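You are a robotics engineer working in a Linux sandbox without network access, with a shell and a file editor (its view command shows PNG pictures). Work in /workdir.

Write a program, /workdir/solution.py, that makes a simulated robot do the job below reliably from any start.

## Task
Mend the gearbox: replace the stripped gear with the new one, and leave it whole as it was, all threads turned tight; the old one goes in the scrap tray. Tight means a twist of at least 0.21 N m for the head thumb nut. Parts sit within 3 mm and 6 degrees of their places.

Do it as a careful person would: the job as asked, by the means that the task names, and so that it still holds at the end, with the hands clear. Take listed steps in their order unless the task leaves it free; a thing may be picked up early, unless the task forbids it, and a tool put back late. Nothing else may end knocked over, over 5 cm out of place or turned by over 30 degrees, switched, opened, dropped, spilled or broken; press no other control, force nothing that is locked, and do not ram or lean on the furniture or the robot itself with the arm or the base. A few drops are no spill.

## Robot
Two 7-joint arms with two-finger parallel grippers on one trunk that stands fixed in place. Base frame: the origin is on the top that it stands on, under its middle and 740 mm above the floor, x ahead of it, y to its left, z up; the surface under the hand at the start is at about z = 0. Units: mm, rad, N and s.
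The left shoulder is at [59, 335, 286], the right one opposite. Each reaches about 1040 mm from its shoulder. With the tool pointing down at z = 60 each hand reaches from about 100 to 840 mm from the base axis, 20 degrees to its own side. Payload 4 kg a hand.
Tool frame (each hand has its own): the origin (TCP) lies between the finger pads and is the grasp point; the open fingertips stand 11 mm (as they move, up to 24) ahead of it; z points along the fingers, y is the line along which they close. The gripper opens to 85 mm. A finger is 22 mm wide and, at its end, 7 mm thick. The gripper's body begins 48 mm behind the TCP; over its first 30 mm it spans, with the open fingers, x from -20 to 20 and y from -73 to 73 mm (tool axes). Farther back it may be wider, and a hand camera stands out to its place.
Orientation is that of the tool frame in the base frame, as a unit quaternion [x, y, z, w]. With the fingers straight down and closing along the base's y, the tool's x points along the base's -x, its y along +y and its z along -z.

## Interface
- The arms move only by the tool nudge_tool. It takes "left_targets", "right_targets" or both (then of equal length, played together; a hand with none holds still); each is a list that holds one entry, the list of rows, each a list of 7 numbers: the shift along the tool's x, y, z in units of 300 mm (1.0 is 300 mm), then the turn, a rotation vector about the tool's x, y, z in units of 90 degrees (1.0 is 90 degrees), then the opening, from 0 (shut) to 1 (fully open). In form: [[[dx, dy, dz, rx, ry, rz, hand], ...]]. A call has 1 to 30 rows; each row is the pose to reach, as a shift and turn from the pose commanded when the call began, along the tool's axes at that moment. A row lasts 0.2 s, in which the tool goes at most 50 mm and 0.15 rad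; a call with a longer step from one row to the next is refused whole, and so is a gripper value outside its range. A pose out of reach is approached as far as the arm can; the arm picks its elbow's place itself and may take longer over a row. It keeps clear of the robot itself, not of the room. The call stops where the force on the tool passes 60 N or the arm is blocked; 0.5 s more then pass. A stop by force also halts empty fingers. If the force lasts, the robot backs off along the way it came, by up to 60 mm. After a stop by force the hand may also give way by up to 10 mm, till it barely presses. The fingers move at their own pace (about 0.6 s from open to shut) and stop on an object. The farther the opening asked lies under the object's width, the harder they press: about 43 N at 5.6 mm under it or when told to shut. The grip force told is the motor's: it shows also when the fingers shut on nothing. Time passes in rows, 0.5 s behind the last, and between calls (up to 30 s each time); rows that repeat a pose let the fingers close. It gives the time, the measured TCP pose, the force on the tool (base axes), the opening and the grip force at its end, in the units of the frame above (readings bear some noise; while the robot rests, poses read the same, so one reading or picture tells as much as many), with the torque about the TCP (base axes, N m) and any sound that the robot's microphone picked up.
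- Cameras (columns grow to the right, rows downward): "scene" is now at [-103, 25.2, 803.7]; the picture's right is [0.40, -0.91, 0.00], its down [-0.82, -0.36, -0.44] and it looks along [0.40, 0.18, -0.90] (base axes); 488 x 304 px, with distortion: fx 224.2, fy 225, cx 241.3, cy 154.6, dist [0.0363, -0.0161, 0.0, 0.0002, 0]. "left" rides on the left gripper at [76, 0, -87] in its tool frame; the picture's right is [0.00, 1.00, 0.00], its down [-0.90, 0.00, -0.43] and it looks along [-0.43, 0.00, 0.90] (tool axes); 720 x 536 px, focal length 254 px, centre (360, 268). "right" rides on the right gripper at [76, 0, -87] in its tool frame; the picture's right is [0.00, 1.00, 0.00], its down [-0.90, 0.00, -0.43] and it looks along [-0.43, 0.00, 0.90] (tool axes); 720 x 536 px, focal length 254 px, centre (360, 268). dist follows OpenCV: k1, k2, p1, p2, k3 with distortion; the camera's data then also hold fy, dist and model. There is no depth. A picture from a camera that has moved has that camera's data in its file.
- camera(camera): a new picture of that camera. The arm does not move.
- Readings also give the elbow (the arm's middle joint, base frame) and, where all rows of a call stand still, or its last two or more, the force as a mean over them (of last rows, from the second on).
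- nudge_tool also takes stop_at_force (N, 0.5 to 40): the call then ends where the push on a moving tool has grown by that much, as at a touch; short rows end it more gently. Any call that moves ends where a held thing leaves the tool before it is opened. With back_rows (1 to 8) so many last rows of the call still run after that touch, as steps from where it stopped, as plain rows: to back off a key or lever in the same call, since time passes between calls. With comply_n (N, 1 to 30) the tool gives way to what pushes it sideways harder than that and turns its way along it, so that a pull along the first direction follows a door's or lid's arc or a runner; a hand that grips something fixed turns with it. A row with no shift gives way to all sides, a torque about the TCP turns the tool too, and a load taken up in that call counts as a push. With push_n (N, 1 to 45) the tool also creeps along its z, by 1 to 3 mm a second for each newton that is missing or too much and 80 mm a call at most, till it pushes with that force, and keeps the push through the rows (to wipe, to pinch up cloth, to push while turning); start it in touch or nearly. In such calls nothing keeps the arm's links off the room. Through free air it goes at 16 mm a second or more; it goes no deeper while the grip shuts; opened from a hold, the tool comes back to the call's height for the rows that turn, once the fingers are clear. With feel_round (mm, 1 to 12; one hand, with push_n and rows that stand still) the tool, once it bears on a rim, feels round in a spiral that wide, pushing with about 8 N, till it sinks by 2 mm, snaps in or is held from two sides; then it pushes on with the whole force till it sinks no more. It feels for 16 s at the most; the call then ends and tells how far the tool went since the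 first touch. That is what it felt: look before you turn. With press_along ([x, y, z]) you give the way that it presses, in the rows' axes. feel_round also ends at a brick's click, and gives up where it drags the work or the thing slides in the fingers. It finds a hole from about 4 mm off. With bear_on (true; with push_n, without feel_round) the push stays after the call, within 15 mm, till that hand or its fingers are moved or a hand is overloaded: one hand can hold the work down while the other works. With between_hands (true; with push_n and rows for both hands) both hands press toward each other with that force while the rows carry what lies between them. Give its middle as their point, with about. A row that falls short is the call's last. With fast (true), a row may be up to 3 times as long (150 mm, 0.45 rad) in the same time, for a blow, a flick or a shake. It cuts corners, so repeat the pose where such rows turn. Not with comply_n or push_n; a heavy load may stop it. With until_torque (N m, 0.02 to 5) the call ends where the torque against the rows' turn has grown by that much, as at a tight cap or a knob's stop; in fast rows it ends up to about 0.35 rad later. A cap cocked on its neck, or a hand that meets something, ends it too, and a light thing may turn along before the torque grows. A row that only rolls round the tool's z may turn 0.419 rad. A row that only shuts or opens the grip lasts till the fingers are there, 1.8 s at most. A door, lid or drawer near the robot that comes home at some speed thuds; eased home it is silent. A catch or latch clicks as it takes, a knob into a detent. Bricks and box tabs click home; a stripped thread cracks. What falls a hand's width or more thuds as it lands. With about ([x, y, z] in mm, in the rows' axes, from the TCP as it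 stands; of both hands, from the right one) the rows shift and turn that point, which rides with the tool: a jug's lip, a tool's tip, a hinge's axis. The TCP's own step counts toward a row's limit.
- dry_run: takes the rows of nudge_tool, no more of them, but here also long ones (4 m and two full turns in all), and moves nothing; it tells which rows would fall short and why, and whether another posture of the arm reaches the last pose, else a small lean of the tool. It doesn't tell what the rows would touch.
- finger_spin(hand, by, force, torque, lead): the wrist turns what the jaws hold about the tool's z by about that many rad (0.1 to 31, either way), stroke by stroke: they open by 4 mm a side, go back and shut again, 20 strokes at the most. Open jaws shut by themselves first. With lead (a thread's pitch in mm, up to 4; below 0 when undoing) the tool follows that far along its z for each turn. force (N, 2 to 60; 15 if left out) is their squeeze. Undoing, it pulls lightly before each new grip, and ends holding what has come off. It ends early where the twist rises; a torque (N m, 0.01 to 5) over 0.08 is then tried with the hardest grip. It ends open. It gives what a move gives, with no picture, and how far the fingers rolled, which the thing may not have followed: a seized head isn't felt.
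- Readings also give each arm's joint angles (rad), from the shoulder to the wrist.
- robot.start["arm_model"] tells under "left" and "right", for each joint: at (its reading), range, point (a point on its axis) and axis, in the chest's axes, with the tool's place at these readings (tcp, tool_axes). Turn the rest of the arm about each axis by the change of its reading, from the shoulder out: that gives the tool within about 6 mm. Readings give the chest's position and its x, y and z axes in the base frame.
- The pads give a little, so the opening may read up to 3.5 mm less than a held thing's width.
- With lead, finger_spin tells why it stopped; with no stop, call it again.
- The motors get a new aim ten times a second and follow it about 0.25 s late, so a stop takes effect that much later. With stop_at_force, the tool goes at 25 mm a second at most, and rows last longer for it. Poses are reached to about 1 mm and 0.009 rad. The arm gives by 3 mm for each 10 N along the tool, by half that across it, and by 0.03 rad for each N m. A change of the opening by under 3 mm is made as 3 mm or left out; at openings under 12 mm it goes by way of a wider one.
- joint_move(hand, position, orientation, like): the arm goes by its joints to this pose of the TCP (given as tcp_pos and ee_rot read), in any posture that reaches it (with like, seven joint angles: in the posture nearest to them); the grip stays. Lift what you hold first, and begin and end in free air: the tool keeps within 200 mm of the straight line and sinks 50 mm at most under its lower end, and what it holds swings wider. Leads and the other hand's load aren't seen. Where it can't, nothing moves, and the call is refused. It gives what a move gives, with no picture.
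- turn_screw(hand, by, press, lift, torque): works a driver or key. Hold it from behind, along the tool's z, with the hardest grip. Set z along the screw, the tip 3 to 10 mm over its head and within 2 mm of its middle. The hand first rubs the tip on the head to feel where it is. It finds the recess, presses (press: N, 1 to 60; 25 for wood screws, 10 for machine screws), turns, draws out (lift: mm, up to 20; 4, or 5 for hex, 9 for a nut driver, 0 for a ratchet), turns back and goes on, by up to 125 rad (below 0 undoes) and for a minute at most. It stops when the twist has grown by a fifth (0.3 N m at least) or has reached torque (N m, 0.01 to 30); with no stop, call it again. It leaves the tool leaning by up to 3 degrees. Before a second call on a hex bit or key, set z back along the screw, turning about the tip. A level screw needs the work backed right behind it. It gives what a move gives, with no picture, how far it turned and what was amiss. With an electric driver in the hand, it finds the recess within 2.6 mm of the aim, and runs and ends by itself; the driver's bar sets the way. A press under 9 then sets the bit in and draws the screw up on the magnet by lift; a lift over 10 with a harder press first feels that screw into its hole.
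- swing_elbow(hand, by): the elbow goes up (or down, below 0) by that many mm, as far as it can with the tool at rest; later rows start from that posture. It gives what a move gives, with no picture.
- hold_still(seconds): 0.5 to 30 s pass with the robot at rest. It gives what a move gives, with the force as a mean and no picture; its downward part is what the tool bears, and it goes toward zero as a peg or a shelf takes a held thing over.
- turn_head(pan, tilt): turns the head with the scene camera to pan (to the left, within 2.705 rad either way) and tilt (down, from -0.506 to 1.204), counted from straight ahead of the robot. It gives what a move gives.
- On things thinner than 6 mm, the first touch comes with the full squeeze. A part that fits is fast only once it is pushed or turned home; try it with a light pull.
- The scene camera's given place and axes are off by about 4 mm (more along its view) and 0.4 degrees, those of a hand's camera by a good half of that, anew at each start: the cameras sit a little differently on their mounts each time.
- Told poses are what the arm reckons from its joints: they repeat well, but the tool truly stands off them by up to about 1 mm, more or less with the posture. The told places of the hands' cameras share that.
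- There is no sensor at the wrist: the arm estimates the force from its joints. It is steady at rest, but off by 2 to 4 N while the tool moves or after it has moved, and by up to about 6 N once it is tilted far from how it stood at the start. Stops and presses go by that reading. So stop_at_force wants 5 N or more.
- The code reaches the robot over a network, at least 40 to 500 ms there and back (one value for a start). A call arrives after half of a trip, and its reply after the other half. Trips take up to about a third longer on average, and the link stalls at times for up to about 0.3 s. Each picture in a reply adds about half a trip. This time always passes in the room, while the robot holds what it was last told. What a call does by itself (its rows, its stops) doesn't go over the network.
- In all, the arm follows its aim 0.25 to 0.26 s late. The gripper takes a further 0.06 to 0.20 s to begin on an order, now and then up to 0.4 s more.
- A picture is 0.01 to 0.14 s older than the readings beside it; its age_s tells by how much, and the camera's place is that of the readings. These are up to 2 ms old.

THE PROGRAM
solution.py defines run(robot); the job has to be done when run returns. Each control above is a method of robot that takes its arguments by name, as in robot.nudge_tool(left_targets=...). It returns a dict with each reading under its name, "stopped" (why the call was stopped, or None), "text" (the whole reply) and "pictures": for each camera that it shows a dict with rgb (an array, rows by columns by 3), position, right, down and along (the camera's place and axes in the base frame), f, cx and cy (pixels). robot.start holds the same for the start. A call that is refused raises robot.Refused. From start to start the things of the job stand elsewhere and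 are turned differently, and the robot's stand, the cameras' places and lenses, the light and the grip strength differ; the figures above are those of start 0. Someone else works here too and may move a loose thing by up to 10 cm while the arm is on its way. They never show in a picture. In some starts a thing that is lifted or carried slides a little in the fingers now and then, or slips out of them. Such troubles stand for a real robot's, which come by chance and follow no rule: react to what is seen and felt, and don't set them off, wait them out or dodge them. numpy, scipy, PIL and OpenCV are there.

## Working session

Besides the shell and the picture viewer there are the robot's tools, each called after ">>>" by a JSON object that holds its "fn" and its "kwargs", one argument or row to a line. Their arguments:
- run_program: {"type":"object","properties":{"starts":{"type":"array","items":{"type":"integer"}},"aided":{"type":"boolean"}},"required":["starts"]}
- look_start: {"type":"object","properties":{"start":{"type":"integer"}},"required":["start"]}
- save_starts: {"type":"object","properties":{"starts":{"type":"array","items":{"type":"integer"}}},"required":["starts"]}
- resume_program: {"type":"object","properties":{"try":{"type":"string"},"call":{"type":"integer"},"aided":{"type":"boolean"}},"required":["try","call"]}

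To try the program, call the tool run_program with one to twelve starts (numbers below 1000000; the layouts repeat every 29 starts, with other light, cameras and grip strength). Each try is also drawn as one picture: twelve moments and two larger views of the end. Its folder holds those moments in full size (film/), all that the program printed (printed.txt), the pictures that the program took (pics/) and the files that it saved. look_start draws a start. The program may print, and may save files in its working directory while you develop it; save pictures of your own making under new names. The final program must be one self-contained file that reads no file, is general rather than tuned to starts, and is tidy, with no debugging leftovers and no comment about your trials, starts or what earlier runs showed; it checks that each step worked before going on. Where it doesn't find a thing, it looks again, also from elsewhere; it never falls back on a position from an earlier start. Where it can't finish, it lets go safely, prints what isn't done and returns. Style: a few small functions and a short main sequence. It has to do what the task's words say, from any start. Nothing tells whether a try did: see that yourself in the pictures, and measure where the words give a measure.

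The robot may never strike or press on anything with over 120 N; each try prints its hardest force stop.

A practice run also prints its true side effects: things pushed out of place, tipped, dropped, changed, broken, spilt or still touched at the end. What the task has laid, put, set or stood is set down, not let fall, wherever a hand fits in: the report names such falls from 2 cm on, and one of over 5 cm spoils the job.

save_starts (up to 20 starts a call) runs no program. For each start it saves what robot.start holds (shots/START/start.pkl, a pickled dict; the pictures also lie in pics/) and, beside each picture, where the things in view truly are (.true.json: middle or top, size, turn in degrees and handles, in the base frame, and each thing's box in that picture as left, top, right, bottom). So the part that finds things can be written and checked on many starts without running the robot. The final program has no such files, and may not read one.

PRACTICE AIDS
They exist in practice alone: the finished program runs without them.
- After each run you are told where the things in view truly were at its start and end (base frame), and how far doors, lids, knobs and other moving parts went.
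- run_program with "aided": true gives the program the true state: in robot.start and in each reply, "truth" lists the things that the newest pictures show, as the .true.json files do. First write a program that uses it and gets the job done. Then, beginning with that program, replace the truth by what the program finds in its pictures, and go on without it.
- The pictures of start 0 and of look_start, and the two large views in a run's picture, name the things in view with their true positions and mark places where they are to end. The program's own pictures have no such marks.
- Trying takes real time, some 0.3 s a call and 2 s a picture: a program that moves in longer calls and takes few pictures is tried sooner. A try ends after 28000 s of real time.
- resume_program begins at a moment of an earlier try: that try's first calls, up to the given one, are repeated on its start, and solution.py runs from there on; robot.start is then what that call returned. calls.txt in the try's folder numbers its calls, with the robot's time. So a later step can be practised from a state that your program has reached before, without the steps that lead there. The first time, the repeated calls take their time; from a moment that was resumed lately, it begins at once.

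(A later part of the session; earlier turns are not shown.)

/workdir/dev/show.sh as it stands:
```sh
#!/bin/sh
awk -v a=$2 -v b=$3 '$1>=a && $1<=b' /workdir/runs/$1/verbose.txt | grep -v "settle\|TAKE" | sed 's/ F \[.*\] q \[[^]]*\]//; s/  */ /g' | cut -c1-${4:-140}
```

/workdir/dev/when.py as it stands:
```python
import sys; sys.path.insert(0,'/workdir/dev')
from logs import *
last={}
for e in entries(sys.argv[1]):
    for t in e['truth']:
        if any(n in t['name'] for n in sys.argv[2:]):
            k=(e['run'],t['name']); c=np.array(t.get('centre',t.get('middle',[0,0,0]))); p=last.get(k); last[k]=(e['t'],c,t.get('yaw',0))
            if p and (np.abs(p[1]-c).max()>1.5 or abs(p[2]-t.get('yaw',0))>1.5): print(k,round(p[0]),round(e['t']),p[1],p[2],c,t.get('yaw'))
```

```bash
cd /workdir && cat src/b_models.py; cat dev/harness.py
```

```text
# ---------------------------------------------------------------- shapes

# Each colour's log(R, G, B) less the table's, and weights on these that rise by about 1 into it.
COLOURS = {
    'background': ((-9.0, -9.0, -9.0), (0.0, 0.0, 0.0)),
    'hole': ((-9.0, -9.0, -9.0), (-0.2, -0.2, -0.2)),
    'steel': ((-0.4, -0.4, -0.4), (0.2, 0.2, 0.2)),
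    'knurl': ((-0.4, -0.4, -0.4), (-0.2, -0.2, -0.2)),
    'red': ((-0.1, -1.4, -1.5), (0.8, -0.4, -0.4)),
    'black': ((-1.7, -1.7, -1.7), (-0.4, -0.4, -0.4)),
    'green': ((-1.0, -0.3, -0.8), (-1.0, 1.6, -0.6)),
    'blue': ((-1.7, -1.1, -0.5), (-0.8, 0.0, 0.8)),
    'brass': ((-0.3, -0.5, -1.2), (0.0, 1.2, -1.2)),
    'tan': ((-0.25, -0.35, -0.65), (-0.6, 4.9, -4.3)),
}
TINTS, WEIGHTS = np.array(list(COLOURS.values())).transpose(1, 0, 2)
BACKGROUND, HOLE, STEEL, KNURL, RED = range(5)


def prism(colour, corners, z0, z1, at=np.eye(4)):
    """A convex solid: its colour and its vertices."""
    return colour, apply(at, np.array([(x, y, z) for z in (z0, z1) for x, y in corners], float))


def box(colour, x, y, z0, z1, at=np.eye(4)):
    return prism(colour, [(-x, -y), (x, -y), (x, y), (-x, y)], z0, z1, at)


def disc(colour, radius, z0, z1, at=np.eye(4)):
    angles = np.linspace(0, 2 * math.pi, 36, endpoint=False)
    return prism(colour, radius * np.c_[np.cos(angles), np.sin(angles)], z0, z1, at)


def rod(colour, radius, start, end, height, yaw):
    """A level cylinder that points away from the bore."""
    return disc(colour, radius, start, end, turn(z=yaw) @ shift(z=height) @ turn(y=90))


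def faces(colour, radius, height, at=np.eye(4)):
    """A round mark on both ends of a part."""
    return [disc(colour, radius, z, z, at) for z in (0, height)]


def gear_shape(colour):
    return [disc(colour, 40.7, 0, 9), disc('steel', 14, 22, 23), *faces('hole', 5.3, 23)]


def block_shape():
    corners = [(i * x, j * y) for x, y in ((64, 9), (58, 15)) for i in (1, -1) for j in (1, -1)]
    return [prism('red', corners, 0, 12), *faces('steel', 11.7, 12)]


def swash_shape():
    pins = [rod('steel', *size, 5, yaw) for size in ((1.5, 24, 29), (2.6, 29, 34)) for yaw in (30, 150, 270)]
    return [disc('blue', 23.8, 0, 9.5), disc('steel', 14.2, 17, 18), *faces('hole', 5.3, 18), *pins]


def rotor_shape():
    solids = [disc('black', 15, 0, 30)]
    for yaw in (0, 180):
        fork = turn(z=yaw) @ shift(x=55)
        solids += [rod('steel', 6, 15, 22, 20, yaw), rod('black', 8, 22, 43, 20, yaw),
                   box('black', 12, 8, 12, 15, fork), box('black', 12, 8.1, 25, 27.5, fork)]
    return solids


def placed(shape, pose):
    return [(colour, apply(pose, vertices)) for colour, vertices in shape]


def cloud(shape, spacing=5.0):
    """Points that cover the solids' surfaces."""
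    points = []
    for _, vertices in shape:
        lines = (np.linspace(low, high, 2 + int((high - low) / spacing))
                 for low, high in zip(vertices.min(0), vertices.max(0)))
        grid = np.stack(np.meshgrid(*lines), -1).reshape(-1, 3)
        planes = ConvexHull(vertices, qhull_options='QJ').equations
        depth = -(grid @ planes[:, :3].T + planes[:, 3]).max(1)
        points += [vertices, grid[(depth > -0.01) & (depth < spacing)]]
    return np.concatenate(points)


def span(shape, pose=np.eye(4)):
    """The lowest and the highest z of the solids at a pose."""
    z = apply(pose, np.concatenate([vertices for _, vertices in shape]))[:, 2]
    return z.min(), z.max()


def overturned(shape, pose):
    """The pose that has a shape in the same place with its ends changed over."""
    return pose @ turn(x=180) @ shift(z=-span(shape)[1])


PIN_TOP = 70
MAST_SHOULDER = 129
MAST_TOP = 142
THREAD_START = 136
THREAD_TURNS = 6
TRAY_FLOOR = 4
PINION = disc('brass', 7, 32, 42, shift(y=49))
PLATE = [box('black', 80, 65, 0, 6), PINION]
FRAME = [box('black', 80, 65, 0, 8), PINION, box('steel', 61, 44, 8, 30, shift(y=12)), disc('steel', 5, 30, MAST_TOP),
         *(disc('steel', radius, 30, top, shift(x)) for x in (-52, 52) for radius, top in ((6, 56), (2.5, PIN_TOP)))]
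TRAY = [box('red', 64.5, 64.5, 0, 25.5)]
TRAY_WALLS = [box('red', 65, 65, 0, TRAY_FLOOR),
              *(box('red', 2.5, 65, 0, 26, turn(z=yaw) @ shift(62.5)) for yaw in range(0, 360, 90))]


# ---------------------------------------------------------------- parts and their grips

ALL_ROUND = range(0, 360, 15)
ACROSS = (0, 180)
TUMBLES = [turn(x=0), turn(x=-90), turn(x=180)]


def tool(yaw, pitch=0.0):
    """Fingers down; with pitch the wrist leans toward yaw and the camera comes over the fingertips."""
    return turn(z=yaw) @ turn(y=180 + pitch)


def tip_ahead(opening):
    """How far the fingertips stand ahead of the TCP."""
    return 53 * math.sqrt(1 - (opening / 114 - 0.079) ** 2) - 28.8


@dataclass(eq=False)
class Grip:
    width: float                    # between the jaws
    poses: list                     # of the tool in the frame of the part, all as good


@dataclass(eq=False)
class Thing:
    """Something to be found; a part of the gearbox also tells where it sits and how it is taken."""
    name: str
    shape: list
    period: int                     # turn after which it looks the same; 0 if it is round
    seat: float = 0.0               # height of its foot in the gearbox
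    grips: tuple = ()               # the first serves at the mast, the others to get it free and upright
    reversible: bool = False        # looks the same with either end up
    play: float = 20.0              # seen this near to its seat, it can be nowhere else
    aside: tuple = (-100, -60)      # where it is best laid down, counted from the gearbox
    pose: np.ndarray = None
    lost: bool = True


def clasp(width, frames, pitch, yaws, depth=6):
    """A grip with the wrist toward one of the yaws and the fingertips this far past the origin of one of the frames."""
    reach = shift(z=depth - tip_ahead(width))
    return Grip(width, [frame @ tool(yaw + 180 * (pitch < 0), pitch) @ reach for frame in frames for yaw in yaws])


def from_above(width, lip, pitches=(30, 0), yaws=ALL_ROUND):
    """Grips on an upright part, the fingertips lip above its foot; with pitch the mast passes the palm."""
    heights = (lip + 10 * math.cos(lean) + 11 * math.sin(lean) for lean in np.radians(pitches))
    return [clasp(width, [shift(z=z)], pitch, yaws, 10) for pitch, z in zip(pitches, heights)]


def by_rim(width, z, yaws=ALL_ROUND):
    """Grips across a round part on its side or overturned; the first ones turn it up the farthest."""
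    return [clasp(width, [shift(z=z)], pitch, yaws) for pitch in (55, 90, -120, -140, -165)]


def by_arm(width, z, rolls):
    """Grips beside the middle of a long part or else at its end, rolled about its length."""
    return [clasp(width, [shift(x, 0, z) @ turn(x=angle) for x in (out, -out) for angle in {roll, -roll}], 0, ACROSS)
            for roll in rolls for out in (33, 54)]


def in_a_corner(width, height):
    """Grips that need the least room round a small round part: off centre, across it or else on its faces."""
    middles = [shift(z=height / 2) @ turn(z=yaw) for yaw in ALL_ROUND]
    grips = (clasp(width, [middle @ turn(y=pitch) for middle in middles for pitch in ALL_ROUND], 0, [0], 4),
             clasp(height, [middle @ turn(x=90) for middle in middles], 0, ACROSS, 4))
    return [Grip(grip.width, [pose @ shift(x) for pose in grip.poses for x in (7, -7)]) for grip in grips]


def make_gear(name, colour):
    return Thing(name, gear_shape(colour), 0, 32, from_above(28, 10) + by_rim(81, 4.5))


def make_stack():
    """What sits on the mast above the gear, from the bottom up."""
    collar = [disc('brass', 10.9, 0, 14), *faces('hole', 5.3, 14)]
    nut = [disc('knurl', 16.05, 0, 13), *faces('steel', 16, 13), *faces('hole', 3.1, 13)]
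    block_grips = from_above(30, 1.5, yaws=ACROSS) + by_arm(30, 8, [0]) + by_arm(30, 12.5, [0]) + by_arm(12, 6, [90])
    rotor_grips = (from_above(30, 7, yaws=(0, 180, 20, 160, 200, 340)) + by_arm(16, 20, (0, 70, 90))
                   + by_rim(30, 15, ACROSS) + by_arm(16, 20, [170]))
    collar_grips = from_above(22, 1.5) + from_above(22, 6.5) + by_rim(22, 7) + in_a_corner(22, 14)
    nut_grips = (from_above(31, 2.5) + from_above(31, 6.5) + by_rim(31, 6.5)[:2] + by_rim(31, -1)[2:]
                 + in_a_corner(31, 13))
    return [Thing('bearing block', block_shape(), 180, 56, block_grips, True, play=7, aside=(0, 170)),
            Thing('shaft collar', collar, 0, 68, collar_grips, True),
            Thing('swash plate', swash_shape(), 120, 82, from_above(28, 11) + by_rim(48, 3.5, (30, 150, 270))),
            Thing('rotor head', rotor_shape(), 180, 100, rotor_grips, aside=(0, -150)),
            Thing('thumb nut', nut, 0, 130, nut_grips, True)]



# ---- dev harness
import pickle, builtins, traceback, time, sys
_f = open('verbose.txt', 'w'); _LOG = []; _S = dict(t=0, truth=[], bench=None)
def log(*a):
    _f.write(f"{_S['t']:6.1f} " + ' '.join(str(x) for x in a) + '\n'); _f.flush()
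def print(*a):
    log(*a)
    if a[0] == 'Not done:' and _S.setdefault('nd', a) != a: return
    builtins.print(f"{_S['t']:.0f}", ' '.join(str(x) for x in a)[:150])
np.set_printoptions(precision=1, suppress=True, linewidth=200)
_H = {'new gear': 23, 'stripped gear': 23, 'bearing block': 12, 'swash plate': 18, 'rotor head': 30, 'shaft collar': 14, 'thumb nut': 13, 'scrap tray': 26}
def _true(thing):
    for t in _S['truth']:
        if t['name'].endswith(thing.name) and 'centre' in t:
            mid = (thing.pose @ shift(0, -5 * (thing.name == 'swash plate'), _H[thing.name] / 2))[:3, 3]
            return f"true {t['centre']} {t['yaw']} tilt {t['tilt']} ERR {mid - t['centre']} {wrap(yaw_of(thing.pose) - t['yaw'], thing.period or 1e-9):.1f}"
    return 'no truth'
def _p(pose): return f"{pose[:3, 3]} y{yaw_of(pose):.1f} t{tilt_of(pose):.0f}"
_read = Hand.read
def read(self, reply):
    _S['t'] = reply['clock']
    extra = [l[:110] for l in reply['text'].split('\n') if not l.startswith(('left_', 'right_', 'chest', 'head pan', 'clock', 'stops so far', 'left joints', 'right joints'))]
    r = _read(self, reply)
    if not reply.get('pictures'): log('      .', self.side[0], self.measured[:3, 3], f'h{heading_of(self.measured):.0f} p{180 - tilt_of(self.measured):.0f} w{self.width}', 'F', reply[self.side + '_wrist_force'], 'q', np.array(self.joints), extra or '')
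    return r
Hand.read = read
_look = Hand.look
def look(self):
    m = self.measured; v = _look(self); h = self; self = _S['bench']; log('    settle', change(m, h.measured), 'err', change(h.pose, h.measured))
    st = {t.name: (t.pose.copy() if t.pose is not None else None, t.lost) for t in (self.gearbox, self.tray, self.new, *self.built)}
    _LOG.append(dict(t=_S['t'], pic=_S['pic'], truth=_S['truth'], tool=h.measured.copy(), width=h.width, mount=h.mount, state=st, held=h.held and h.held.name, by='/'.join(f.name for f in traceback.extract_stack()[-6:-1] if f.name in ('see', 'study', 'search', 'survey', 'calibrate', 'slide_on'))))
    return v
Hand.look = look
_View = View.__init__
def _vinit(self, picture, *a):
    p = dict(picture); p['rgb'] = cv2.imencode('.png', np.asarray(p['rgb']))[1]; _S['pic'] = p; _View(self, picture, *a)
View.__init__ = _vinit
_track = track
def track(view, shape, pose, period, *a, **k):
    s, p = _track(view, shape, pose, period, *a, **k); log(f'    track #{len(_LOG) - 1} {s:.2f}', _p(p))
    h = _S['bench'].hand.held
    if h and shape is h.shape: q, h.pose = h.pose, p; log('    held', change(q, p), _true(h)); h.pose = q
    return s, p
_see = Bench.see
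def see(self, thing, *a):
    r = _see(self, thing, *a); log('   see', thing.name, r, _p(thing.pose), _true(thing)); return r
Bench.see = see
_study = Bench.study
def study(self, part, place):
    n = len(_LOG); t = time.time(); s, p = _study(self, part, place); q, part.pose = part.pose, p
    log(f'   study #{n} {s:.2f}', part.name, np.array(place), _p(p), _true(part), f'{time.time() - t:.0f}s'); part.pose = q
    for e in _LOG[n:]: e['study'] = n, part.name, place
    return s, p
Bench.study = study
_grasp = Bench.grasp
def grasp(self, part, grips):
    r = _grasp(self, part, grips); log('   grip', part.grips.index(self.grip), f'lean {180 - tilt_of(part.pose @ r):.0f}'); return r
Bench.grasp = grasp
def _wrap(name):
    f = getattr(Bench, name)
    def g(self, *a, **k):
        _S['bench'] = self; log(name.upper(), *(x.name for x in a if isinstance(x, Thing))); r = f(self, *a, **k)
        if name == 'lower': log('   lower ->', round(r, 1))
        if name == 'survey': log('   box', _p(self.gearbox.pose), 'mount', change(np.eye(4), self.hand.mount))
        return r
    g.__name__ = name; setattr(Bench, name, g)
for _n in ('survey', 'unscrew', 'lay_aside', 'scrap', 'fit', 'screw_on', 'let_go', 'search', 'take', 'slide_on', 'lower'): _wrap(_n)
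_run = run
class _Robot:
    def __init__(self, robot): self._r = robot
    def __getattr__(self, n): return getattr(self._r, n)
    def camera(self, **k):
        r = self._r.camera(**k); _S['truth'] = r.get('truth', []); return r
def run(robot):
    t0 = time.time(); robot = _Robot(robot)
    try: _run(robot)
    except Exception: builtins.print(traceback.format_exc()[-700:]); log(traceback.format_exc())
    log('wall', time.time() - t0)
    pickle.dump((_LOG, _S['bench'].clutter), open('log.pkl', 'wb'))
_wrap('withdraw')
```

```bash
cd /workdir && sh dev/show.sh 047_start161 770 1500 170 | grep -v "^ *[0-9.]* \. l\|track #" | head -100
```

```text
 783.1 study #55 0.95 thumb nut [ 121.2 -204.5] [ 121. -204.4 13.5] y-135.8 t179 true [121.0, -204.0, 7.0] -128.0 tilt 180 ERR [ 0.1 -0.4 -0. ] 0.0 11s
 783.1 grip 6 lean 59
 790.4 see thumb nut True [ 121.1 -204.6 13.5] y-135.8 t179 true [121.0, -204.0, 7.0] -128.0 tilt 180 ERR [ 0.2 -0.5 -0. ] 0.0
 795.5 LAY_ASIDE thumb nut
 803.3 LOWER
 806.6 lower -> -2.4
 810.2 SEARCH thumb nut
 842.9 study #60 0.00 thumb nut [ 539.6 -258.9] [ 73.6 -107.3 13.5] y179.3 t70 true [68.0, -98.0, 15.0] -150.0 tilt 90 ERR [ 2.6 -4. 0.8] -0.0 12s
 869.0 study #62 0.00 thumb nut [ 534.9 -245.9] [ 73.6 -107.3 13.5] y179.3 t70 true [68.0, -98.0, 15.0] -150.0 tilt 90 ERR [ 2.6 -4. 0.8] -0.0 10s
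 874.4 study #64 0.00 thumb nut [-195.6 28. ] [ 73.6 -107.3 13.5] y179.3 t70 true [68.0, -98.0, 15.0] -150.0 tilt 90 ERR [ 2.6 -4. 0.8] -0.0 0s
 891.6 grip 0 lean 30
 904.7 see thumb nut False [ 265.5 -139.8 136. ] y179.3 t0 true [68.0, -98.0, 15.0] -150.0 tilt 90 ERR [197.5 -41.8 127.5] -0.0
 904.7 SEARCH thumb nut
 920.9 study #67 0.60 thumb nut [ 410.7 -117.7] [ 420.1 -135.9 15.1] y89.1 t83 true [68.0, -98.0, 15.0] -150.0 tilt 90 ERR [358.6 -38.1 0.8] 0.0 12s
 920.9 Setback: the fingers cannot get at the thumb nut
 920.9 LET_GO
 924.7 WITHDRAW
 937.5 SEARCH thumb nut
 954.9 study #71 0.57 thumb nut [447. -53.] [451.7 -47.2 36.6] y86.2 t22 true [68.0, -98.0, 15.0] -150.0 tilt 90 ERR [386. 50.4 27.7] 0.0 9s
 954.9 SCREW_ON thumb nut
 954.9 FIT thumb nut
 954.9 Setback: the fingers cannot get at the thumb nut
 954.9 LET_GO
 958.1 WITHDRAW
 974.2 SCREW_ON thumb nut
 974.2 FIT thumb nut
 974.2 SEARCH thumb nut
 991.1 study #74 0.00 thumb nut [ 567.5 -273.5] [451.7 -47.2 36.6] y86.2 t22 true [68.0, -98.0, 15.0] -150.0 tilt 90 ERR [386. 50.4 27.7] 0.0 9s
 999.4 study #76 0.00 thumb nut [ 644.2 -267.6] [451.7 -47.2 36.6] y86.2 t22 true [68.0, -98.0, 15.0] -150.0 tilt 90 ERR [386. 50.4 27.7] 0.0 0s
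1028.4 study #77 0.71 thumb nut [ 311.9 -209.3] [ 310.3 -203.3 15.9] y-174.7 t74 true [68.0, -98.0, 15.0] -150.0 tilt 90 ERR [ 243.2 -111.4 2.7] 0.0 15s
1059.2 study #81 0.26 thumb nut [ 487. -230.] [ 493. -210.3 20. ] y-11.7 t84 true [68.0, -98.0, 15.0] -150.0 tilt 90 ERR [ 423.7 -118.7 5.7] 0.0 14s
1083.0 study #84 0.00 thumb nut [ 549.4 -250.1] [451.7 -47.2 36.6] y86.2 t22 true [68.0, -98.0, 15.0] -150.0 tilt 90 ERR [386. 50.4 27.7] 0.0 9s
1107.3 study #86 0.70 thumb nut [ 70.2 -102. ] [ 63.8 -91.3 15.5] y30.2 t95 true [68.0, -98.0, 15.0] -150.0 tilt 90 ERR [-1. 1.1 -0.1] -0.0 13s
1107.3 grip 4 lean 40
1118.6 see thumb nut True [ 64.3 -91.2 15.5] y30.2 t95 true [68.0, -98.0, 15.0] -150.0 tilt 90 ERR [-0.4 1.2 -0.1] -0.0
1124.6 LAY_ASIDE thumb nut
1128.3 Setback: the thumb nut slipped out of the fingers
1128.3 LET_GO
1129.3 WITHDRAW
1138.6 SCREW_ON thumb nut
1138.6 FIT thumb nut
1138.6 SEARCH thumb nut
1157.5 study #91 0.57 thumb nut [ 127.1 -103.5] [127.9 -97.2 11.2] y-77.0 t93 true [122.0, -100.0, 15.0] -38.0 tilt 90 ERR [-0.4 1.4 -4.1] 0.0 12s
1157.5 grip 9 lean 12
1163.9 see thumb nut True [ 123. -106.8 11.2] y179.7 t93 true [122.0, -100.0, 15.0] -38.0 tilt 90 ERR [ 1. -0.3 -4.1] -0.0
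1163.9 grip 6 lean 27
1170.5 see thumb nut True [ 118.2 -100.6 11.2] y143.7 t93 true [122.0, -100.0, 15.0] -38.0 tilt 90 ERR [ 0.1 4.6 -4.1] 0.0
1170.5 grip 5 lean 3
1179.1 see thumb nut True [ 116.2 -107.4 11.2] y143.7 t93 true [122.0, -100.0, 15.0] -38.0 tilt 90 ERR [-1.9 -2.2 -4.1] 0.0
1184.5 LAY_ASIDE thumb nut
1194.1 LOWER
1197.4 lower -> -1.3
1201.2 SEARCH thumb nut
1217.4 study #98 0.94 thumb nut [ 76.1 -199.5] [ 76.5 -199. 0. ] y-29.7 t0 true [76.0, -199.0, 7.0] 178.0 tilt 180 ERR [ 0.5 -0. -0.5] 0.0 9s
1217.4 grip 0 lean 30
1222.7 see thumb nut True [ 76.3 -199.9 0. ] y-29.7 t0 true [76.0, -199.0, 7.0] 178.0 tilt 180 ERR [ 0.3 -0.9 -0.5] 0.0
1227.5 SLIDE_ON thumb nut
1231.9 held [-0.4 1.1 0.3 0. -0. 0. ] true [265.0, -140.0, 157.0] -157.0 tilt 179 ERR [0.9 0.3 0.5] -0.0
1233.1 LOWER
1234.7 lower -> -6.1
1234.7 LAY_ASIDE thumb nut
1240.8 LOWER
1243.9 lower -> 0.3
1247.5 see thumb nut True [ 121.4 -204.3 0. ] y-30.1 t0 true [121.0, -205.0, 7.0] 172.0 tilt 180 ERR [ 0.4 0.7 -0.5] -0.0
1247.5 Setback: the nut slides over its thread, so it is upside down
1247.5 LET_GO
1248.8 WITHDRAW
1262.4 SCREW_ON thumb nut
1262.4 FIT thumb nut
1262.4 SEARCH thumb nut
1281.8 study #105 0.94 thumb nut [ 121.4 -204.8] [ 121.2 -204.6 13.8] y-30.7 t179 true [121.0, -205.0, 7.0] 172.0 tilt 180 ERR [0.4 0.4 0.3] 0.0 10s
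1281.8 grip 6 lean 59
1288.9 see thumb nut True [ 121. -204.8 13.8] y-30.7 t179 true [121.0, -205.0, 7.0] 172.0 tilt 180 ERR [0.1 0.2 0.3] 0.0
1293.8 LAY_ASIDE thumb nut
1301.5 LOWER
1304.8 lower -> -2.2
1309.5 SEARCH thumb nut
1341.5 study #110 0.33 thumb nut [238.2 7.5] [235. 9.2 0. ] y35.9 t0 true [66.0, -98.0, 15.0] -146.0 tilt 90 ERR [169. 107.2 -8.5] -0.0 15s
1370.8 study #114 0.54 thumb nut [ 297.8 -207.1] [ 313.3 -212. 12.8] y-5.2 t88 true [66.0, -98.0, 15.0] -146.0 tilt 90 ERR [ 247.9 -107.5 -2. ] 0.0 15s
1381.1 grip 0 lean 30
1396.4 see thumb nut False [ 265.5 -139.8 136. ] y34.8 t0 true [66.0, -98.0, 15.0] -146.0 tilt 90 ERR [199.5 -41.8 127.5] -0.0
1396.4 SEARCH thumb nut
1412.0 study #120 0.67 thumb nut [ 83.8 -96.1] [ 63.3 -92.7 15.2] y32.0 t86 true [66.0, -98.0, 15.0] -146.0 tilt 90 ERR [ 0.8 -0.3 0.6] 0.0 11s
1412.0 grip 4 lean 32
1422.2 see thumb nut True [ 65. -93.8 15.2] y32.0 t86 true [66.0, -98.0, 15.0] -146.0 tilt 90 ERR [ 2.4 -1.3 0.6] 0.0
1427.4 LAY_ASIDE thumb nut
1435.3 LOWER
1438.3 lower -> 0.2
1442.1 SEARCH thumb nut
1458.4 study #125 0.93 thumb nut [ 87.9 -187.8] [ 88.1 -187.5 0. ] y-30.9 t0 true [88.0, -188.0, 7.0] 171.0 tilt 180 ERR [ 0.1 0.5 -0.5] 0.0 10s
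1458.4 grip 0 lean 30
1463.7 see thumb nut True [ 88. -187.8 0. ] y-30.9 t0 true [88.0, -188.0, 7.0] 171.0 tilt 180 ERR [ 0. 0.2 -0.5] 0.0
1469.1 SLIDE_ON thumb nut
1473.4 held [-0.7 0.6 -0.7 -0. 0. 0. ] true [264.0, -140.0, 156.0] -158.0 tilt 178 ERR [1.3 0. 0.4] -0.0
1474.5 LOWER
1476.1 lower -> -6.0
1476.1 LAY_ASIDE thumb nut
1482.0 LOWER
1485.0 lower -> 0.3
1488.6 see thumb nut True [ 121.1 -204.9 0. ] y-29.9 t0 no truth
```

```bash
cd /workdir && sh dev/show.sh 047_start161 800 880 200 | head -70; sh dev/show.sh 047_start163 520 570 200 | head -40
```

```text
 801.4 . l [143.5 -70.3 80.3] h112 p31 w29.7 
 803.3 . l [ 80.7 -120.4 67.1] h120 p50 w29.7 
 803.3 LOWER
 806.6 . l [ 80.3 -119.9 24.6] h120 p50 w29.7 ['stopped in row 12 (left hand): the force on the tool changed by as much as was asked; the commanded pose now l']
 806.6 lower -> -2.4
 807.6 . l [ 80.3 -119.9 24.5] h120 p50 w41.6 
 808.4 . l [ 87.4 -132.9 37.9] h120 p50 w41.6 
 810.2 . l [ 88.1 -133.5 66.7] h120 p50 w41.6 
 810.2 SEARCH thumb nut
 816.0 . l [315. 62. 144.5] h104 p24 w41.6 
 820.4 . l [289.7 199.7 330.3] h70 p28 w41.6 
 820.4 track #59 0.51 [ 539.6 -258.9 0. ] y179.3 t0
 820.4 track #59 0.39 [322.1 -94.4 46. ] y-113.9 t90
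 820.4 track #59 0.51 [313.9 -68.9 21. ] y179.3 t180
 820.4 track #59 0.42 [ 263.1 -140.3 141.8] y179.3 t0
 820.4 track #59 0.51 [ 539.6 -258.9 0. ] y179.3 t0
 820.4 track #59 0.31 [428.1 47.3 32. ] y-110.5 t90
 820.4 track #59 0.51 [ 539.6 -258.9 13. ] y179.3 t180
 839.4 . l [455.8 -89. 214.3] h152 p21 w41.6 
 842.9 . l [ 439.8 -258.7 89.9] h-180 p30 w41.6 
 842.9 study #60 0.00 thumb nut [ 539.6 -258.9] [ 73.6 -107.3 13.5] y179.3 t70 true [68.0, -98.0, 15.0] -150.0 tilt 90 ERR [ 2.6 -4. 0.8] -0.0 12s
 848.5 . l [341.3 -8.2 256.4] h112 p23 w41.6 
 850.5 . l [290.3 20.2 330.6] h90 p28 w41.6 
 850.5 track #61 0.67 [ 250.9 -190.2 30. ] y179.3 t0
 850.5 track #61 0.63 [ 330.6 -198.6 24.1] y37.7 t90
 850.5 track #61 0.43 [ 543.8 -247.2 13. ] y179.3 t180
 850.5 track #61 0.14 [ 265.9 -141.9 138. ] y179.3 t0
 850.5 track #61 0.54 [ 534.9 -245.9 0. ] y179.3 t0
 850.5 track #61 0.52 [ 174.3 -411.1 16.1] y-140.6 t90
 850.5 track #61 0.43 [ 543.8 -247.2 13. ] y179.3 t180
 867.6 . l [ 433. -232.7 141.6] h178 p29 w41.6 
 869.0 . l [ 433.7 -247.4 93.2] h180 p30 w41.9 
 869.0 study #62 0.00 thumb nut [ 534.9 -245.9] [ 73.6 -107.3 13.5] y179.3 t70 true [68.0, -98.0, 15.0] -150.0 tilt 90 ERR [ 2.6 -4. 0.8] -0.0 10s
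 874.4 . l [ 290. -149.5 329.1] h90 p28 w41.6 
 874.4 track #63 0.72 [230.9 -91.6 8. ] y179.3 t0
 874.4 track #63 0.65 [ 5.8 -533.9 16.1] y168.2 t90
 874.4 track #63 0.72 [230.9 -91.6 21. ] y179.3 t180
 874.4 track #63 0.41 [ 257.6 -137.3 140.9] y179.3 t0
 874.4 track #63 0.63 [-195.6 28. 0. ] y179.3 t0
 874.4 track #63 0.65 [ 5.8 -533.9 16.1] y168.2 t90
 874.4 track #63 0.77 [ 9.2 -537.1 37. ] y179.3 t180
 874.4 study #64 0.00 thumb nut [-195.6 28. ] [ 73.6 -107.3 13.5] y179.3 t70 true [68.0, -98.0, 15.0] -150.0 tilt 90 ERR [ 2.6 -4. 0.8] -0.0 0s
 524.5 . l [313.9 232.4 324.7] h42 p26 w84.8 
 526.5 . l [269.8 329.9 330.7] h30 p28 w84.8 
 526.5 track #27 0.15 [ 433.2 -103.5 24. ] y90.0 t0
 526.5 track #27 0.33 [ 435.2 -155.5 60.7] y-69.6 t90
 526.5 track #27 0.15 [430.8 -69.2 47. ] y90.0 t180
 526.5 track #27 0.01 [ 263.8 -140.5 142.1] y90.0 t0
 526.5 track #27 0.15 [ 433.2 -103.5 24. ] y90.0 t0
 526.5 track #27 0.33 [ 435.2 -155.5 60.7] y-69.6 t90
 526.5 track #27 0.15 [430.8 -69.2 47. ] y90.0 t180
 543.5 . l [453.7 98.3 244.6] h100 p8 w84.8 
 548.1 . l [ 425.3 -231.6 89.6] h180 p30 w84.8 
 551.3 . l [ 345.6 -151. 98.2] h180 p30 w84.8 
 554.5 . l [425.3 -71.7 91.9] h180 p30 w84.8 
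 554.5 study #28 0.19 new gear [ 446. -151.5] [ 447.3 -165.8 40.2] y93.2 t158 true [-145.0, -402.0, -728.0] 81.0 tilt 0 ERR [596.5 237.2 757.6] -0.0 26s
 562.9 . l [416.6 118.2 283.5] h104 p25 w84.8 
 564.6 . l [379.8 149. 330.1] h90 p28 w84.8 
 564.6 track #31 0.16 [ 427.7 -210.8 0. ] y90.0 t0
 564.6 track #31 0.36 [ 438.4 -131.5 69.5] y-78.2 t90
 564.6 track #31 0.15 [ 515.5 -340.9 39. ] y90.0 t180
 564.6 track #31 0.01 [ 263. -140.4 132.4] y90.0 t0
 564.6 track #31 0.16 [ 427.7 -210.8 0. ] y90.0 t0
 564.6 track #31 0.36 [ 438.4 -131.5 69.5] y-78.2 t90
 564.6 track #31 0.15 [ 515.5 -340.9 39. ] y90.0 t180
```

```bash
cd /workdir && ls runs/047_start163 | head -20; python3 dev/when.py '04[0-6]*' 'tail rotor' | head; sh dev/show.sh 047_start163 660 870 200 | grep "\. l\|study" | head -60; cat dev/logs.py
```

```text
calls.txt
film
film.png
log.pkl
pics
printed.txt
solution.py
verbose.txt
 664.2 . l [ 290.5 -149.9 329.3] h90 p28 w84.8 
 679.5 . l [313.6 232.5 324.6] h42 p26 w84.8 
 681.5 . l [269.6 330.2 330.3] h30 p28 w84.8 
 696.6 . l [453.3 98. 246.5] h100 p8 w84.8 
 701.6 . l [ 425.3 -234.2 100.5] h180 p30 w84.8 
 702.4 . l [ 425.5 -233.7 90.2] h-180 p30 w84.8 
 705.6 . l [ 345.7 -153.8 98.9] h-180 p30 w84.8 
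 708.8 . l [425.8 -73.8 91.6] h-180 p30 w84.8 
 708.8 study #42 0.19 new gear [ 446. -154.1] [ 447.2 -166.8 43.2] y89.7 t162 true [-145.0, -402.0, -728.0] 81.0 tilt 0 ERR [595.7 234.9 760.2] 0.0 19s
 716.6 . l [418.4 117.9 283.2] h104 p25 w84.8 
 718.3 . l [380.4 149.7 330.4] h90 p28 w84.8 
 733.0 . l [ 457.3 -150.6 180.4] h168 p26 w84.8 
 735.2 . l [ 430.2 -210.3 90.5] h180 p30 w84.8 
 738.4 . l [ 349.8 -129.3 99.3] h-180 p30 w84.8 
 741.6 . l [429.9 -49.6 105.4] h-180 p30 w84.8 
 741.6 study #46 0.19 new gear [ 450.4 -130. ] [ 445.5 -152.8 76. ] y-49.8 t89 true [-145.0, -402.0, -728.0] 81.0 tilt 0 ERR [599.3 256.6 804.2] 0.0 18s
 749.3 . l [ 220.4 -280.6 330.4] h90 p28 w84.8 
 750.3 . l [ 220.4 -280.7 330. ] h90 p28 w84.8 
 760.0 . l [ 220.4 -280.6 330. ] h90 p28 w84.8 
 760.8 . l [ 220.3 -280.6 330. ] h90 p28 w84.8 
 765.4 . l [289.5 200.9 331.7] h70 p28 w84.8 
 766.3 . l [289.7 200.4 331.5] h70 p28 w84.8 
 768.2 . l [290.1 199.4 329.3] h70 p28 w84.8 
 773.5 . l [ 265.8 -139.5 220.4] h90 p30 w84.8 
 780.6 . l [ 266.3 -139.3 220.8] h-0 p30 w84.8 
 788.6 . l [292.2 175.2 306.6] h58 p26 w84.8 
 790.2 . l [289.5 199.8 330.5] h70 p28 w84.8 
 802.0 . l [289.9 19.6 330.2] h90 p28 w84.8 
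 815.0 . l [ 290. -150.2 330.2] h90 p28 w84.8 
 829.0 . l [313.2 232.1 324.6] h42 p26 w84.8 
 831.0 . l [269.8 329.9 330. ] h30 p28 w84.8 
 845.0 . l [455.7 96.7 250.4] h100 p8 w84.8 
 849.8 . l [ 429.4 -241.2 90.6] h-180 p30 w84.8 
 853.0 . l [ 348.6 -161.2 99.3] h-180 p30 w84.8 
 856.2 . l [429.6 -80.9 97.3] h-180 p30 w84.8 
 856.2 study #56 0.21 new gear [ 449. -161.1] [ 447.7 -161.6 40.6] y91.4 t169 true [-145.0, -402.0, -728.0] 81.0 tilt 0 ERR [594.7 239.5 757.3] 0.0 21s
 863.8 . l [417.8 117.6 284.6] h104 p25 w84.8 
 865.4 . l [380.1 150.4 330.4] h90 p28 w84.8 
import pickle,glob,numpy as np,cv2,sys,os
def load_src():
    S={}
    src=''.join(open('/workdir/src/'+f).read() for f in sorted(os.listdir('/workdir/src')) if f.endswith('.py'))
    exec(compile(src,'src','exec'),S); return S
def entries(pat):
    for f in sorted(glob.glob(f'/workdir/runs/{pat}/log.pkl')):
        L,cl=pickle.load(open(f,'rb'))
        for i,e in enumerate(L):
            e['run']=f.split('/')[-2]; e['i']=i; e['clutter']=cl; yield e
def rgb(e): return cv2.imdecode(e['pic']['rgb'],1)
def view(S,e):
    p=dict(e['pic']); p['rgb']=rgb(e)
    return S['View'](p,e['mount'],S['placed'](S['jaws'](e['width']),e['tool']))
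def truth(e,name):
    for t in e['truth']:
        if t['name'].endswith(name) and 'centre' in t: return t
def montage(tiles,n,path):
    h,w=tiles[0].shape[:2]; tiles=tiles+[np.zeros_like(tiles[0])]*(-len(tiles)%n)
    cv2.imwrite(path,np.vstack([np.hstack(tiles[i:i+n]) for i in range(0,len(tiles),n)])[...,::-1])
def crop(im,c,r,size,text=''):
    t=cv2.resize(cv2.getRectSubPix(im,(int(2*r),int(2*r)),(float(c[0]),float(c[1]))),(size,size),interpolation=cv2.INTER_CUBIC)
    cv2.putText(t,text,(2,10),0,0.35,(255,0,255),1); return t
HT = {'new gear': 23, 'stripped gear': 23, 'bearing block': 12, 'swash plate': 18, 'rotor head': 30, 'shaft collar': 14, 'thumb nut': 13, 'scrap tray': 26}
def things(S):
    return {t.name:t for t in [S['make_gear']('stripped gear','tan'),S['make_gear']('new gear','green'),*S['make_stack'](),S['Thing']('scrap tray',S['TRAY'],90)]}
def true_pose(S,e,name):
    t=truth(e,name)
    if t is None or t['tilt']>3: return None
    return S['shift'](*t['centre'])@S['turn'](z=t['yaw'])@S['shift'](0,5*(name=='swash plate'),-HT[name]/2)
def bench_at(S,e):
    class H0:
        held=None
        def look(self): return view(S,e)
    b=S['Bench'].__new__(S['Bench']); b.hand=H0(); T=things(S); b.old,b.new,b.tray=T['stripped gear'],T['new gear'],T['scrap tray']
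    b.stack=[T[n] for n in ('bearing block','shaft collar','swash plate','rotor head','thumb nut')]; b.built=[b.old,*b.stack]
    b.gearbox=T['gearbox']=S['Thing']('gearbox',S['PLATE'],360); b.clutter=e['clutter']
    for n,t in T.items():
        p,t.lost=e['state'][n]; t.pose=None if p is None else p.copy()
    if e['held']: b.hand.held=T[e['held']]
    return b,T
```

```bash
cd /workdir && cat src/c2_map.py; sed -n '/^def locate/,/^def [a-z_]*(/p' src/c_vision.py; grep -n "^def \|^class " src/*.py
```

```text
# ---------------------------------------------------------------- height map

CELL = 2.0
GRID = np.stack(np.meshgrid(np.arange(-100, 700, CELL), np.arange(-600, 600, CELL), [0.0]), -1)[:, :, 0]


def cells(points):
    return (points[..., :2] - GRID[0, 0, :2]) / CELL


def relief(shape):
    """The height of the solids over each cell."""
    heights = np.zeros(GRID.shape[:2], np.float32)
    for _, vertices in sorted(shape, key=lambda solid: solid[1][:, 2].max()):
        fill(heights, cells(vertices), vertices[:, 2].max())
    return heights


def brush(radius):
    return cv2.getStructuringElement(cv2.MORPH_ELLIPSE, (2 * round(radius / CELL) + 1,) * 2)


def sunk(heights, points):
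    """How far the deepest of the points lies under the heights."""
    return float((lookup(heights, cells(points)) - points[:, 2]).max())


def bare_table(view, known):
    """The cells that a picture shows as one stretch of smooth, pale table, known things aside."""
    view.hide(known)
    pixels, smooth = view.project(GRID), cv2.GaussianBlur(view.log, (0, 0), 0.8)
    seen = lookup(view.hidden, pixels) == 0
    tint = lookup(smooth, pixels)
    flat = seen & (lookup(np.hypot(*np.gradient(smooth.mean(2))), pixels) < 0.022)
    pale = flat & (tint.mean(2) > np.percentile(tint[flat].mean(1), 90) - 0.5)
    bare = pale & (np.ptp(tint - np.median(tint[pale], 0), axis=2) < 0.1)
    _, patches = cv2.connectedComponents(cv2.morphologyEx(bare.astype(np.uint8), cv2.MORPH_OPEN, brush(12)))
    return patches == np.bincount(patches.ravel())[1:].argmax() + 1


def clutter_heights(views, known):
    """Whatever is neither table nor known is taken to rise steeply from its edge."""
    free = np.any([bare_table(view, known) for view in views], 0) | (cv2.dilate(relief(known), brush(10)) > 0)
    free = cv2.morphologyEx(free.astype(np.uint8), cv2.MORPH_CLOSE, brush(15))
    depth = CELL * cv2.distanceTransform(1 - free, cv2.DIST_L2, 5)
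    return np.where(free, 0, np.minimum(12 + 2 * depth, 280)).astype(np.float32)


def locate(views, thing, place):
    """How well a thing matches that lies in any way at about a place, and its pose."""
    shape, found = thing.shape, []
    offsets = np.concatenate([around(20, 4) + (0, 0, z) for z in range(0, 48, 4)])
    for tumble in TUMBLES:
        level = abs(tumble[2, 2]) > 0.7
        leans = [turn()] + [turn(z=yaw) @ turn(x=20) @ turn(z=-yaw) for yaw in range(0, 360 * level, 60)]
        turns = [turn(z=yaw_of(thing.pose) + yaw) @ lean @ tumble @ shift(z=-span(shape)[1] / 2)
                 for yaw in all_yaws(thing.period if level else 360) for lean in leans]
        _, pose = scan(views, shape, [shift(*place, -span(shape, pose)[0]) @ pose for pose in turns], offsets, 4)
        pose, _ = refine(views, shape, pose, (5, 5, 5, 10, 10, 10))
        if thing.reversible and pose[:3, 2] @ (thing.pose[:3, 2] + (0, 0, 0.3)) < 0:
            pose = overturned(shape, pose)
        found.append((best_two([match(view, shape, pose) for view in views]), pose))
    return best(*found)


src/a_head.py:20:def shift(x=0.0, y=0.0, z=0.0):
src/a_head.py:26:def turn(x=0.0, y=0.0, z=0.0):
src/a_head.py:33:def apply(pose, points):
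src/a_head.py:37:def inverse(pose):
src/a_head.py:41:def rotvec(pose):
src/a_head.py:45:def yaw_of(pose):
src/a_head.py:49:def tilt_of(pose):
src/a_head.py:53:def nudged(pose, by):
src/a_head.py:58:def change(start, goal):
src/a_head.py:63:def at_height(pose, z):
src/a_head.py:67:def upright(pose, z):
src/a_head.py:71:def wrap(angle, period=360):
src/a_head.py:75:def all_yaws(period):
src/a_head.py:80:def alike(a, b, distance, angle):
src/a_head.py:85:def apart(a, b):
src/b_models.py:20:def prism(colour, corners, z0, z1, at=np.eye(4)):
src/b_models.py:25:def box(colour, x, y, z0, z1, at=np.eye(4)):
src/b_models.py:29:def disc(colour, radius, z0, z1, at=np.eye(4)):
src/b_models.py:34:def rod(colour, radius, start, end, height, yaw):
src/b_models.py:39:def faces(colour, radius, height, at=np.eye(4)):
src/b_models.py:44:def gear_shape(colour):
src/b_models.py:48:def block_shape():
src/b_models.py:53:def swash_shape():
src/b_models.py:58:def rotor_shape():
src/b_models.py:67:def placed(shape, pose):
src/b_models.py:71:def cloud(shape, spacing=5.0):
src/b_models.py:84:def span(shape, pose=np.eye(4)):
src/b_models.py:90:def overturned(shape, pose):
src/b_models.py:117:def tool(yaw, pitch=0.0):
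src/b_models.py:122:def tip_ahead(opening):
src/b_models.py:128:class Grip:
src/b_models.py:134:class Thing:
src/b_models.py:148:def clasp(width, frames, pitch, yaws, depth=6):
src/b_models.py:154:def from_above(width, lip, pitches=(30, 0), yaws=ALL_ROUND):
src/b_models.py:160:def by_rim(width, z, yaws=ALL_ROUND):
src/b_models.py:165:def by_arm(width, z, rolls):
src/b_models.py:171:def in_a_corner(width, height):
src/b_models.py:179:def make_gear(name, colour):
src/b_models.py:183:def make_stack():
src/c2_map.py:7:def cells(points):
src/c2_map.py:11:def relief(shape):
src/c2_map.py:19:def brush(radius):
src/c2_map.py:23:def sunk(heights, points):
src/c2_map.py:28:def bare_table(view, known):
src/c2_map.py:41:def clutter_heights(views, known):
src/c_vision.py:3:def camera_pose(picture):
src/c_vision.py:9:def classify(log):
src/c_vision.py:19:class View:
src/c_vision.py:45:def fill(image, pixels, value, margin=0):
src/c_vision.py:52:def lookup(image, pixels, *layer):
src/c_vision.py:58:def outline(view, shape, pose, spacing):
src/c_vision.py:86:def rise(values, inside, outside):
src/c_vision.py:92:def contrast(view, pixels, normals, inside, outside, reach):
src/c_vision.py:100:def rating(shown, inside, exposed):
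src/c_vision.py:112:def best(*findings):
src/c_vision.py:117:def best_two(scores):
src/c_vision.py:122:def around(radius, step):
src/c_vision.py:129:def scan(views, shape, poses, offsets, step, exposed=0.6):
src/c_vision.py:153:def find_edges(view, shape, pose, reach):
src/c_vision.py:173:def refine(views, shape, pose, slack, mount_slack=(0,) * 6):
src/c_vision.py:203:def match(view, shape, pose, exposed=0.3):
src/c_vision.py:209:def track(view, shape, pose, period, offsets=around(8, 1.3), lift=0.0, exposed=0.6):
src/c_vision.py:217:def locate(views, thing, place):
src/d_hand.py:3:class Setback(Exception):
src/d_hand.py:7:def heading_of(pose):
src/d_hand.py:11:def wrist_of(pose):
src/d_hand.py:15:def straightened(pose, share):
src/d_hand.py:21:def jaws(opening):
src/d_hand.py:34:def steps(start, goal, length):
src/d_hand.py:41:class Hand:
src/e_bench.py:13:class Bench:
src/e_bench.py:468:def run(robot):
```

```bash
cd /workdir && sh dev/show.sh 047_start160 400 470 200 | grep -v "track #" | head -60; grep -n "^ 44[0-9]\|^ 45[0-3]" runs/047_start160/verbose.txt | grep " \. " | cut -c1-200
```

```text
 406.1 . l [ 299. -143.6 164.1] h124 p28 w85.1 
 407.9 . l [ 247.5 -196.3 156.5] h135 p30 w85.1 
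 411.2 . l [247.2 -83.3 89.9] h135 p30 w85.1 
 415.0 . l [360.1 -82.7 99.7] h135 p30 w85.1 
 415.0 study #20 0.21 shaft collar [ 317.9 -154.1] [ 307.5 -142.5 28.1] y-108.0 t6 true [206.0, -140.0, 15.0] -116.0 tilt 0 ERR [100.8 -2.9 20. ] 0.0 19s
 421.1 . l [289.3 19.7 329.7] h90 p28 w85.1 
 435.2 . l [ 296.2 -273.5 136.9] h102 p29 w85.1 
 438.2 . l [ 278.5 -411.6 106.5] h105 p30 w85.1 
 441.1 . l [ 335.2 -313.8 89.9] h105 p30 w85.1 
 444.1 . l [ 432.7 -369.7 89.4] h105 p30 w85.1 
 444.1 study #24 0.36 shaft collar [ 360.7 -410.4] [ 355.5 -424.4 2.5] y-111.8 t39 true [206.0, -140.0, 15.0] -116.0 tilt 0 ERR [ 152.8 -287.4 -7.1] -0.0 19s
 450.8 . l [ 288.9 -150.4 329.3] h90 p28 w85.1 
 451.7 . l [ 290.3 -149.9 329.5] h90 p28 w85.1 
 467.3 . l [ 299.7 -415.9 96.9] h90 p30 w85.1 
187: 441.1       . l [ 335.2 -313.8   89.9] h105 p30 w85.1 F [1.8, 2.7, 0.6] q [ 1.   0.9 -0.2  1.5  0.2  0.3  0.1] 
189: 444.1       . l [ 432.7 -369.7   89.4] h105 p30 w85.1 F [0.4, 3.7, -0.8] q [ 0.9  1.1 -0.3  1.   0.2  0.6  0.2] 
192: 450.8       . l [ 288.9 -150.4  329.3] h90 p28 w85.1 F [0.6, 2.1, -0.6] q [ 0.5  0.3 -0.6  1.6 -0.   0.9  0.5] 
193: 451.7       . l [ 290.3 -149.9  329.5] h90 p28 w85.1 F [0.8, 2.0, -0.8] q [ 0.5  0.3 -0.6  1.6 -0.   0.9  0.5] 
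```

```bash
cd /workdir && sh dev/show.sh 047_start158 300 400 200 | grep -v "track #" | head -40
```

```text
 301.7 . l [ 261.4 -142.5 183.5] h87 p30 w30.1 
 304.0 . l [ 250.3 -232.3 148.1] h69 p29 w41.9 
 304.0 DROP rotor head from [-16.6 -90. 136.9] -> (array([-140.9, -212. , 15. ]), 180)
 309.3 . l [ 250.2 -232. 148.5] h69 p29 w0.0 
 309.3 Setback: the rotor head slipped out of the fingers
 309.3 LET_GO
 310.5 . l [ 250.3 -232. 148.4] h69 p29 w12.1 
 310.5 WITHDRAW
 312.6 . l [ 250.5 -232. 301. ] h69 p29 w12.1 
 317.0 . l [289.4 200.1 330.2] h70 p28 w12.1 
 318.6 . l [289.4 200.1 330.1] h70 p28 w84.9 
 320.9 . l [290.3 200.2 330. ] h70 p28 w84.9 
 320.9 LAY_ASIDE rotor head
 320.9 SEARCH rotor head
 326.4 . l [ 281.9 -173.2 233.7] h87 p29 w84.9 
 328.4 . l [ 247.8 -237.8 220.3] h90 p30 w84.9 
 338.4 . l [ 197.4 -281.1 89.6] h45 p30 w84.9 
 342.0 . l [ 197.3 -393.6 112.1] h45 p30 w84.9 
 342.0 study #11 0.88 rotor head [ 126.6 -351.2] [ 123.6 -352.1 30.5] y-79.1 t178 true [124.0, -352.0, 15.0] 101.0 tilt 180 ERR [-0.9 -0.2 0.6] -0.1 20s
 342.0 Setback: the fingers cannot get at the rotor head
 342.0 LET_GO
 353.4 . l [ 197.3 -393.5 112.1] h45 p30 w84.9 
 353.4 WITHDRAW
 356.6 . l [ 196.9 -394.3 300.9] h45 p30 w84.9 
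 361.7 . l [278. 128.4 326.7] h67 p29 w84.9 
 363.9 . l [290.3 199.8 329.4] h70 p28 w84.9 
 364.8 . l [290.2 199.8 329.6] h70 p28 w84.9 
 366.0 . l [290.2 199.8 329.5] h70 p28 w84.9 
 366.0 SEARCH rotor head
 368.4 . l [290.3 199.9 330.6] h70 p28 w84.9 
 388.1 . l [272.3 -92.5 156.7] h52 p29 w84.9 
 391.9 . l [ 194.5 -273.8 89.6] h45 p30 w84.9 
 395.6 . l [ 194.4 -387.1 97.7] h45 p30 w84.9 
 395.6 study #14 0.93 rotor head [ 122.5 -345.4] [ 123.3 -352.1 30.2] y-79.1 t179 true [124.0, -352.0, 15.0] 101.0 tilt 180 ERR [-1. -0.2 0.3] -0.1 28s
 395.6 LAY_ASIDE rotor head
 395.6 Setback: the fingers cannot get at the rotor head
 395.6 LET_GO
```

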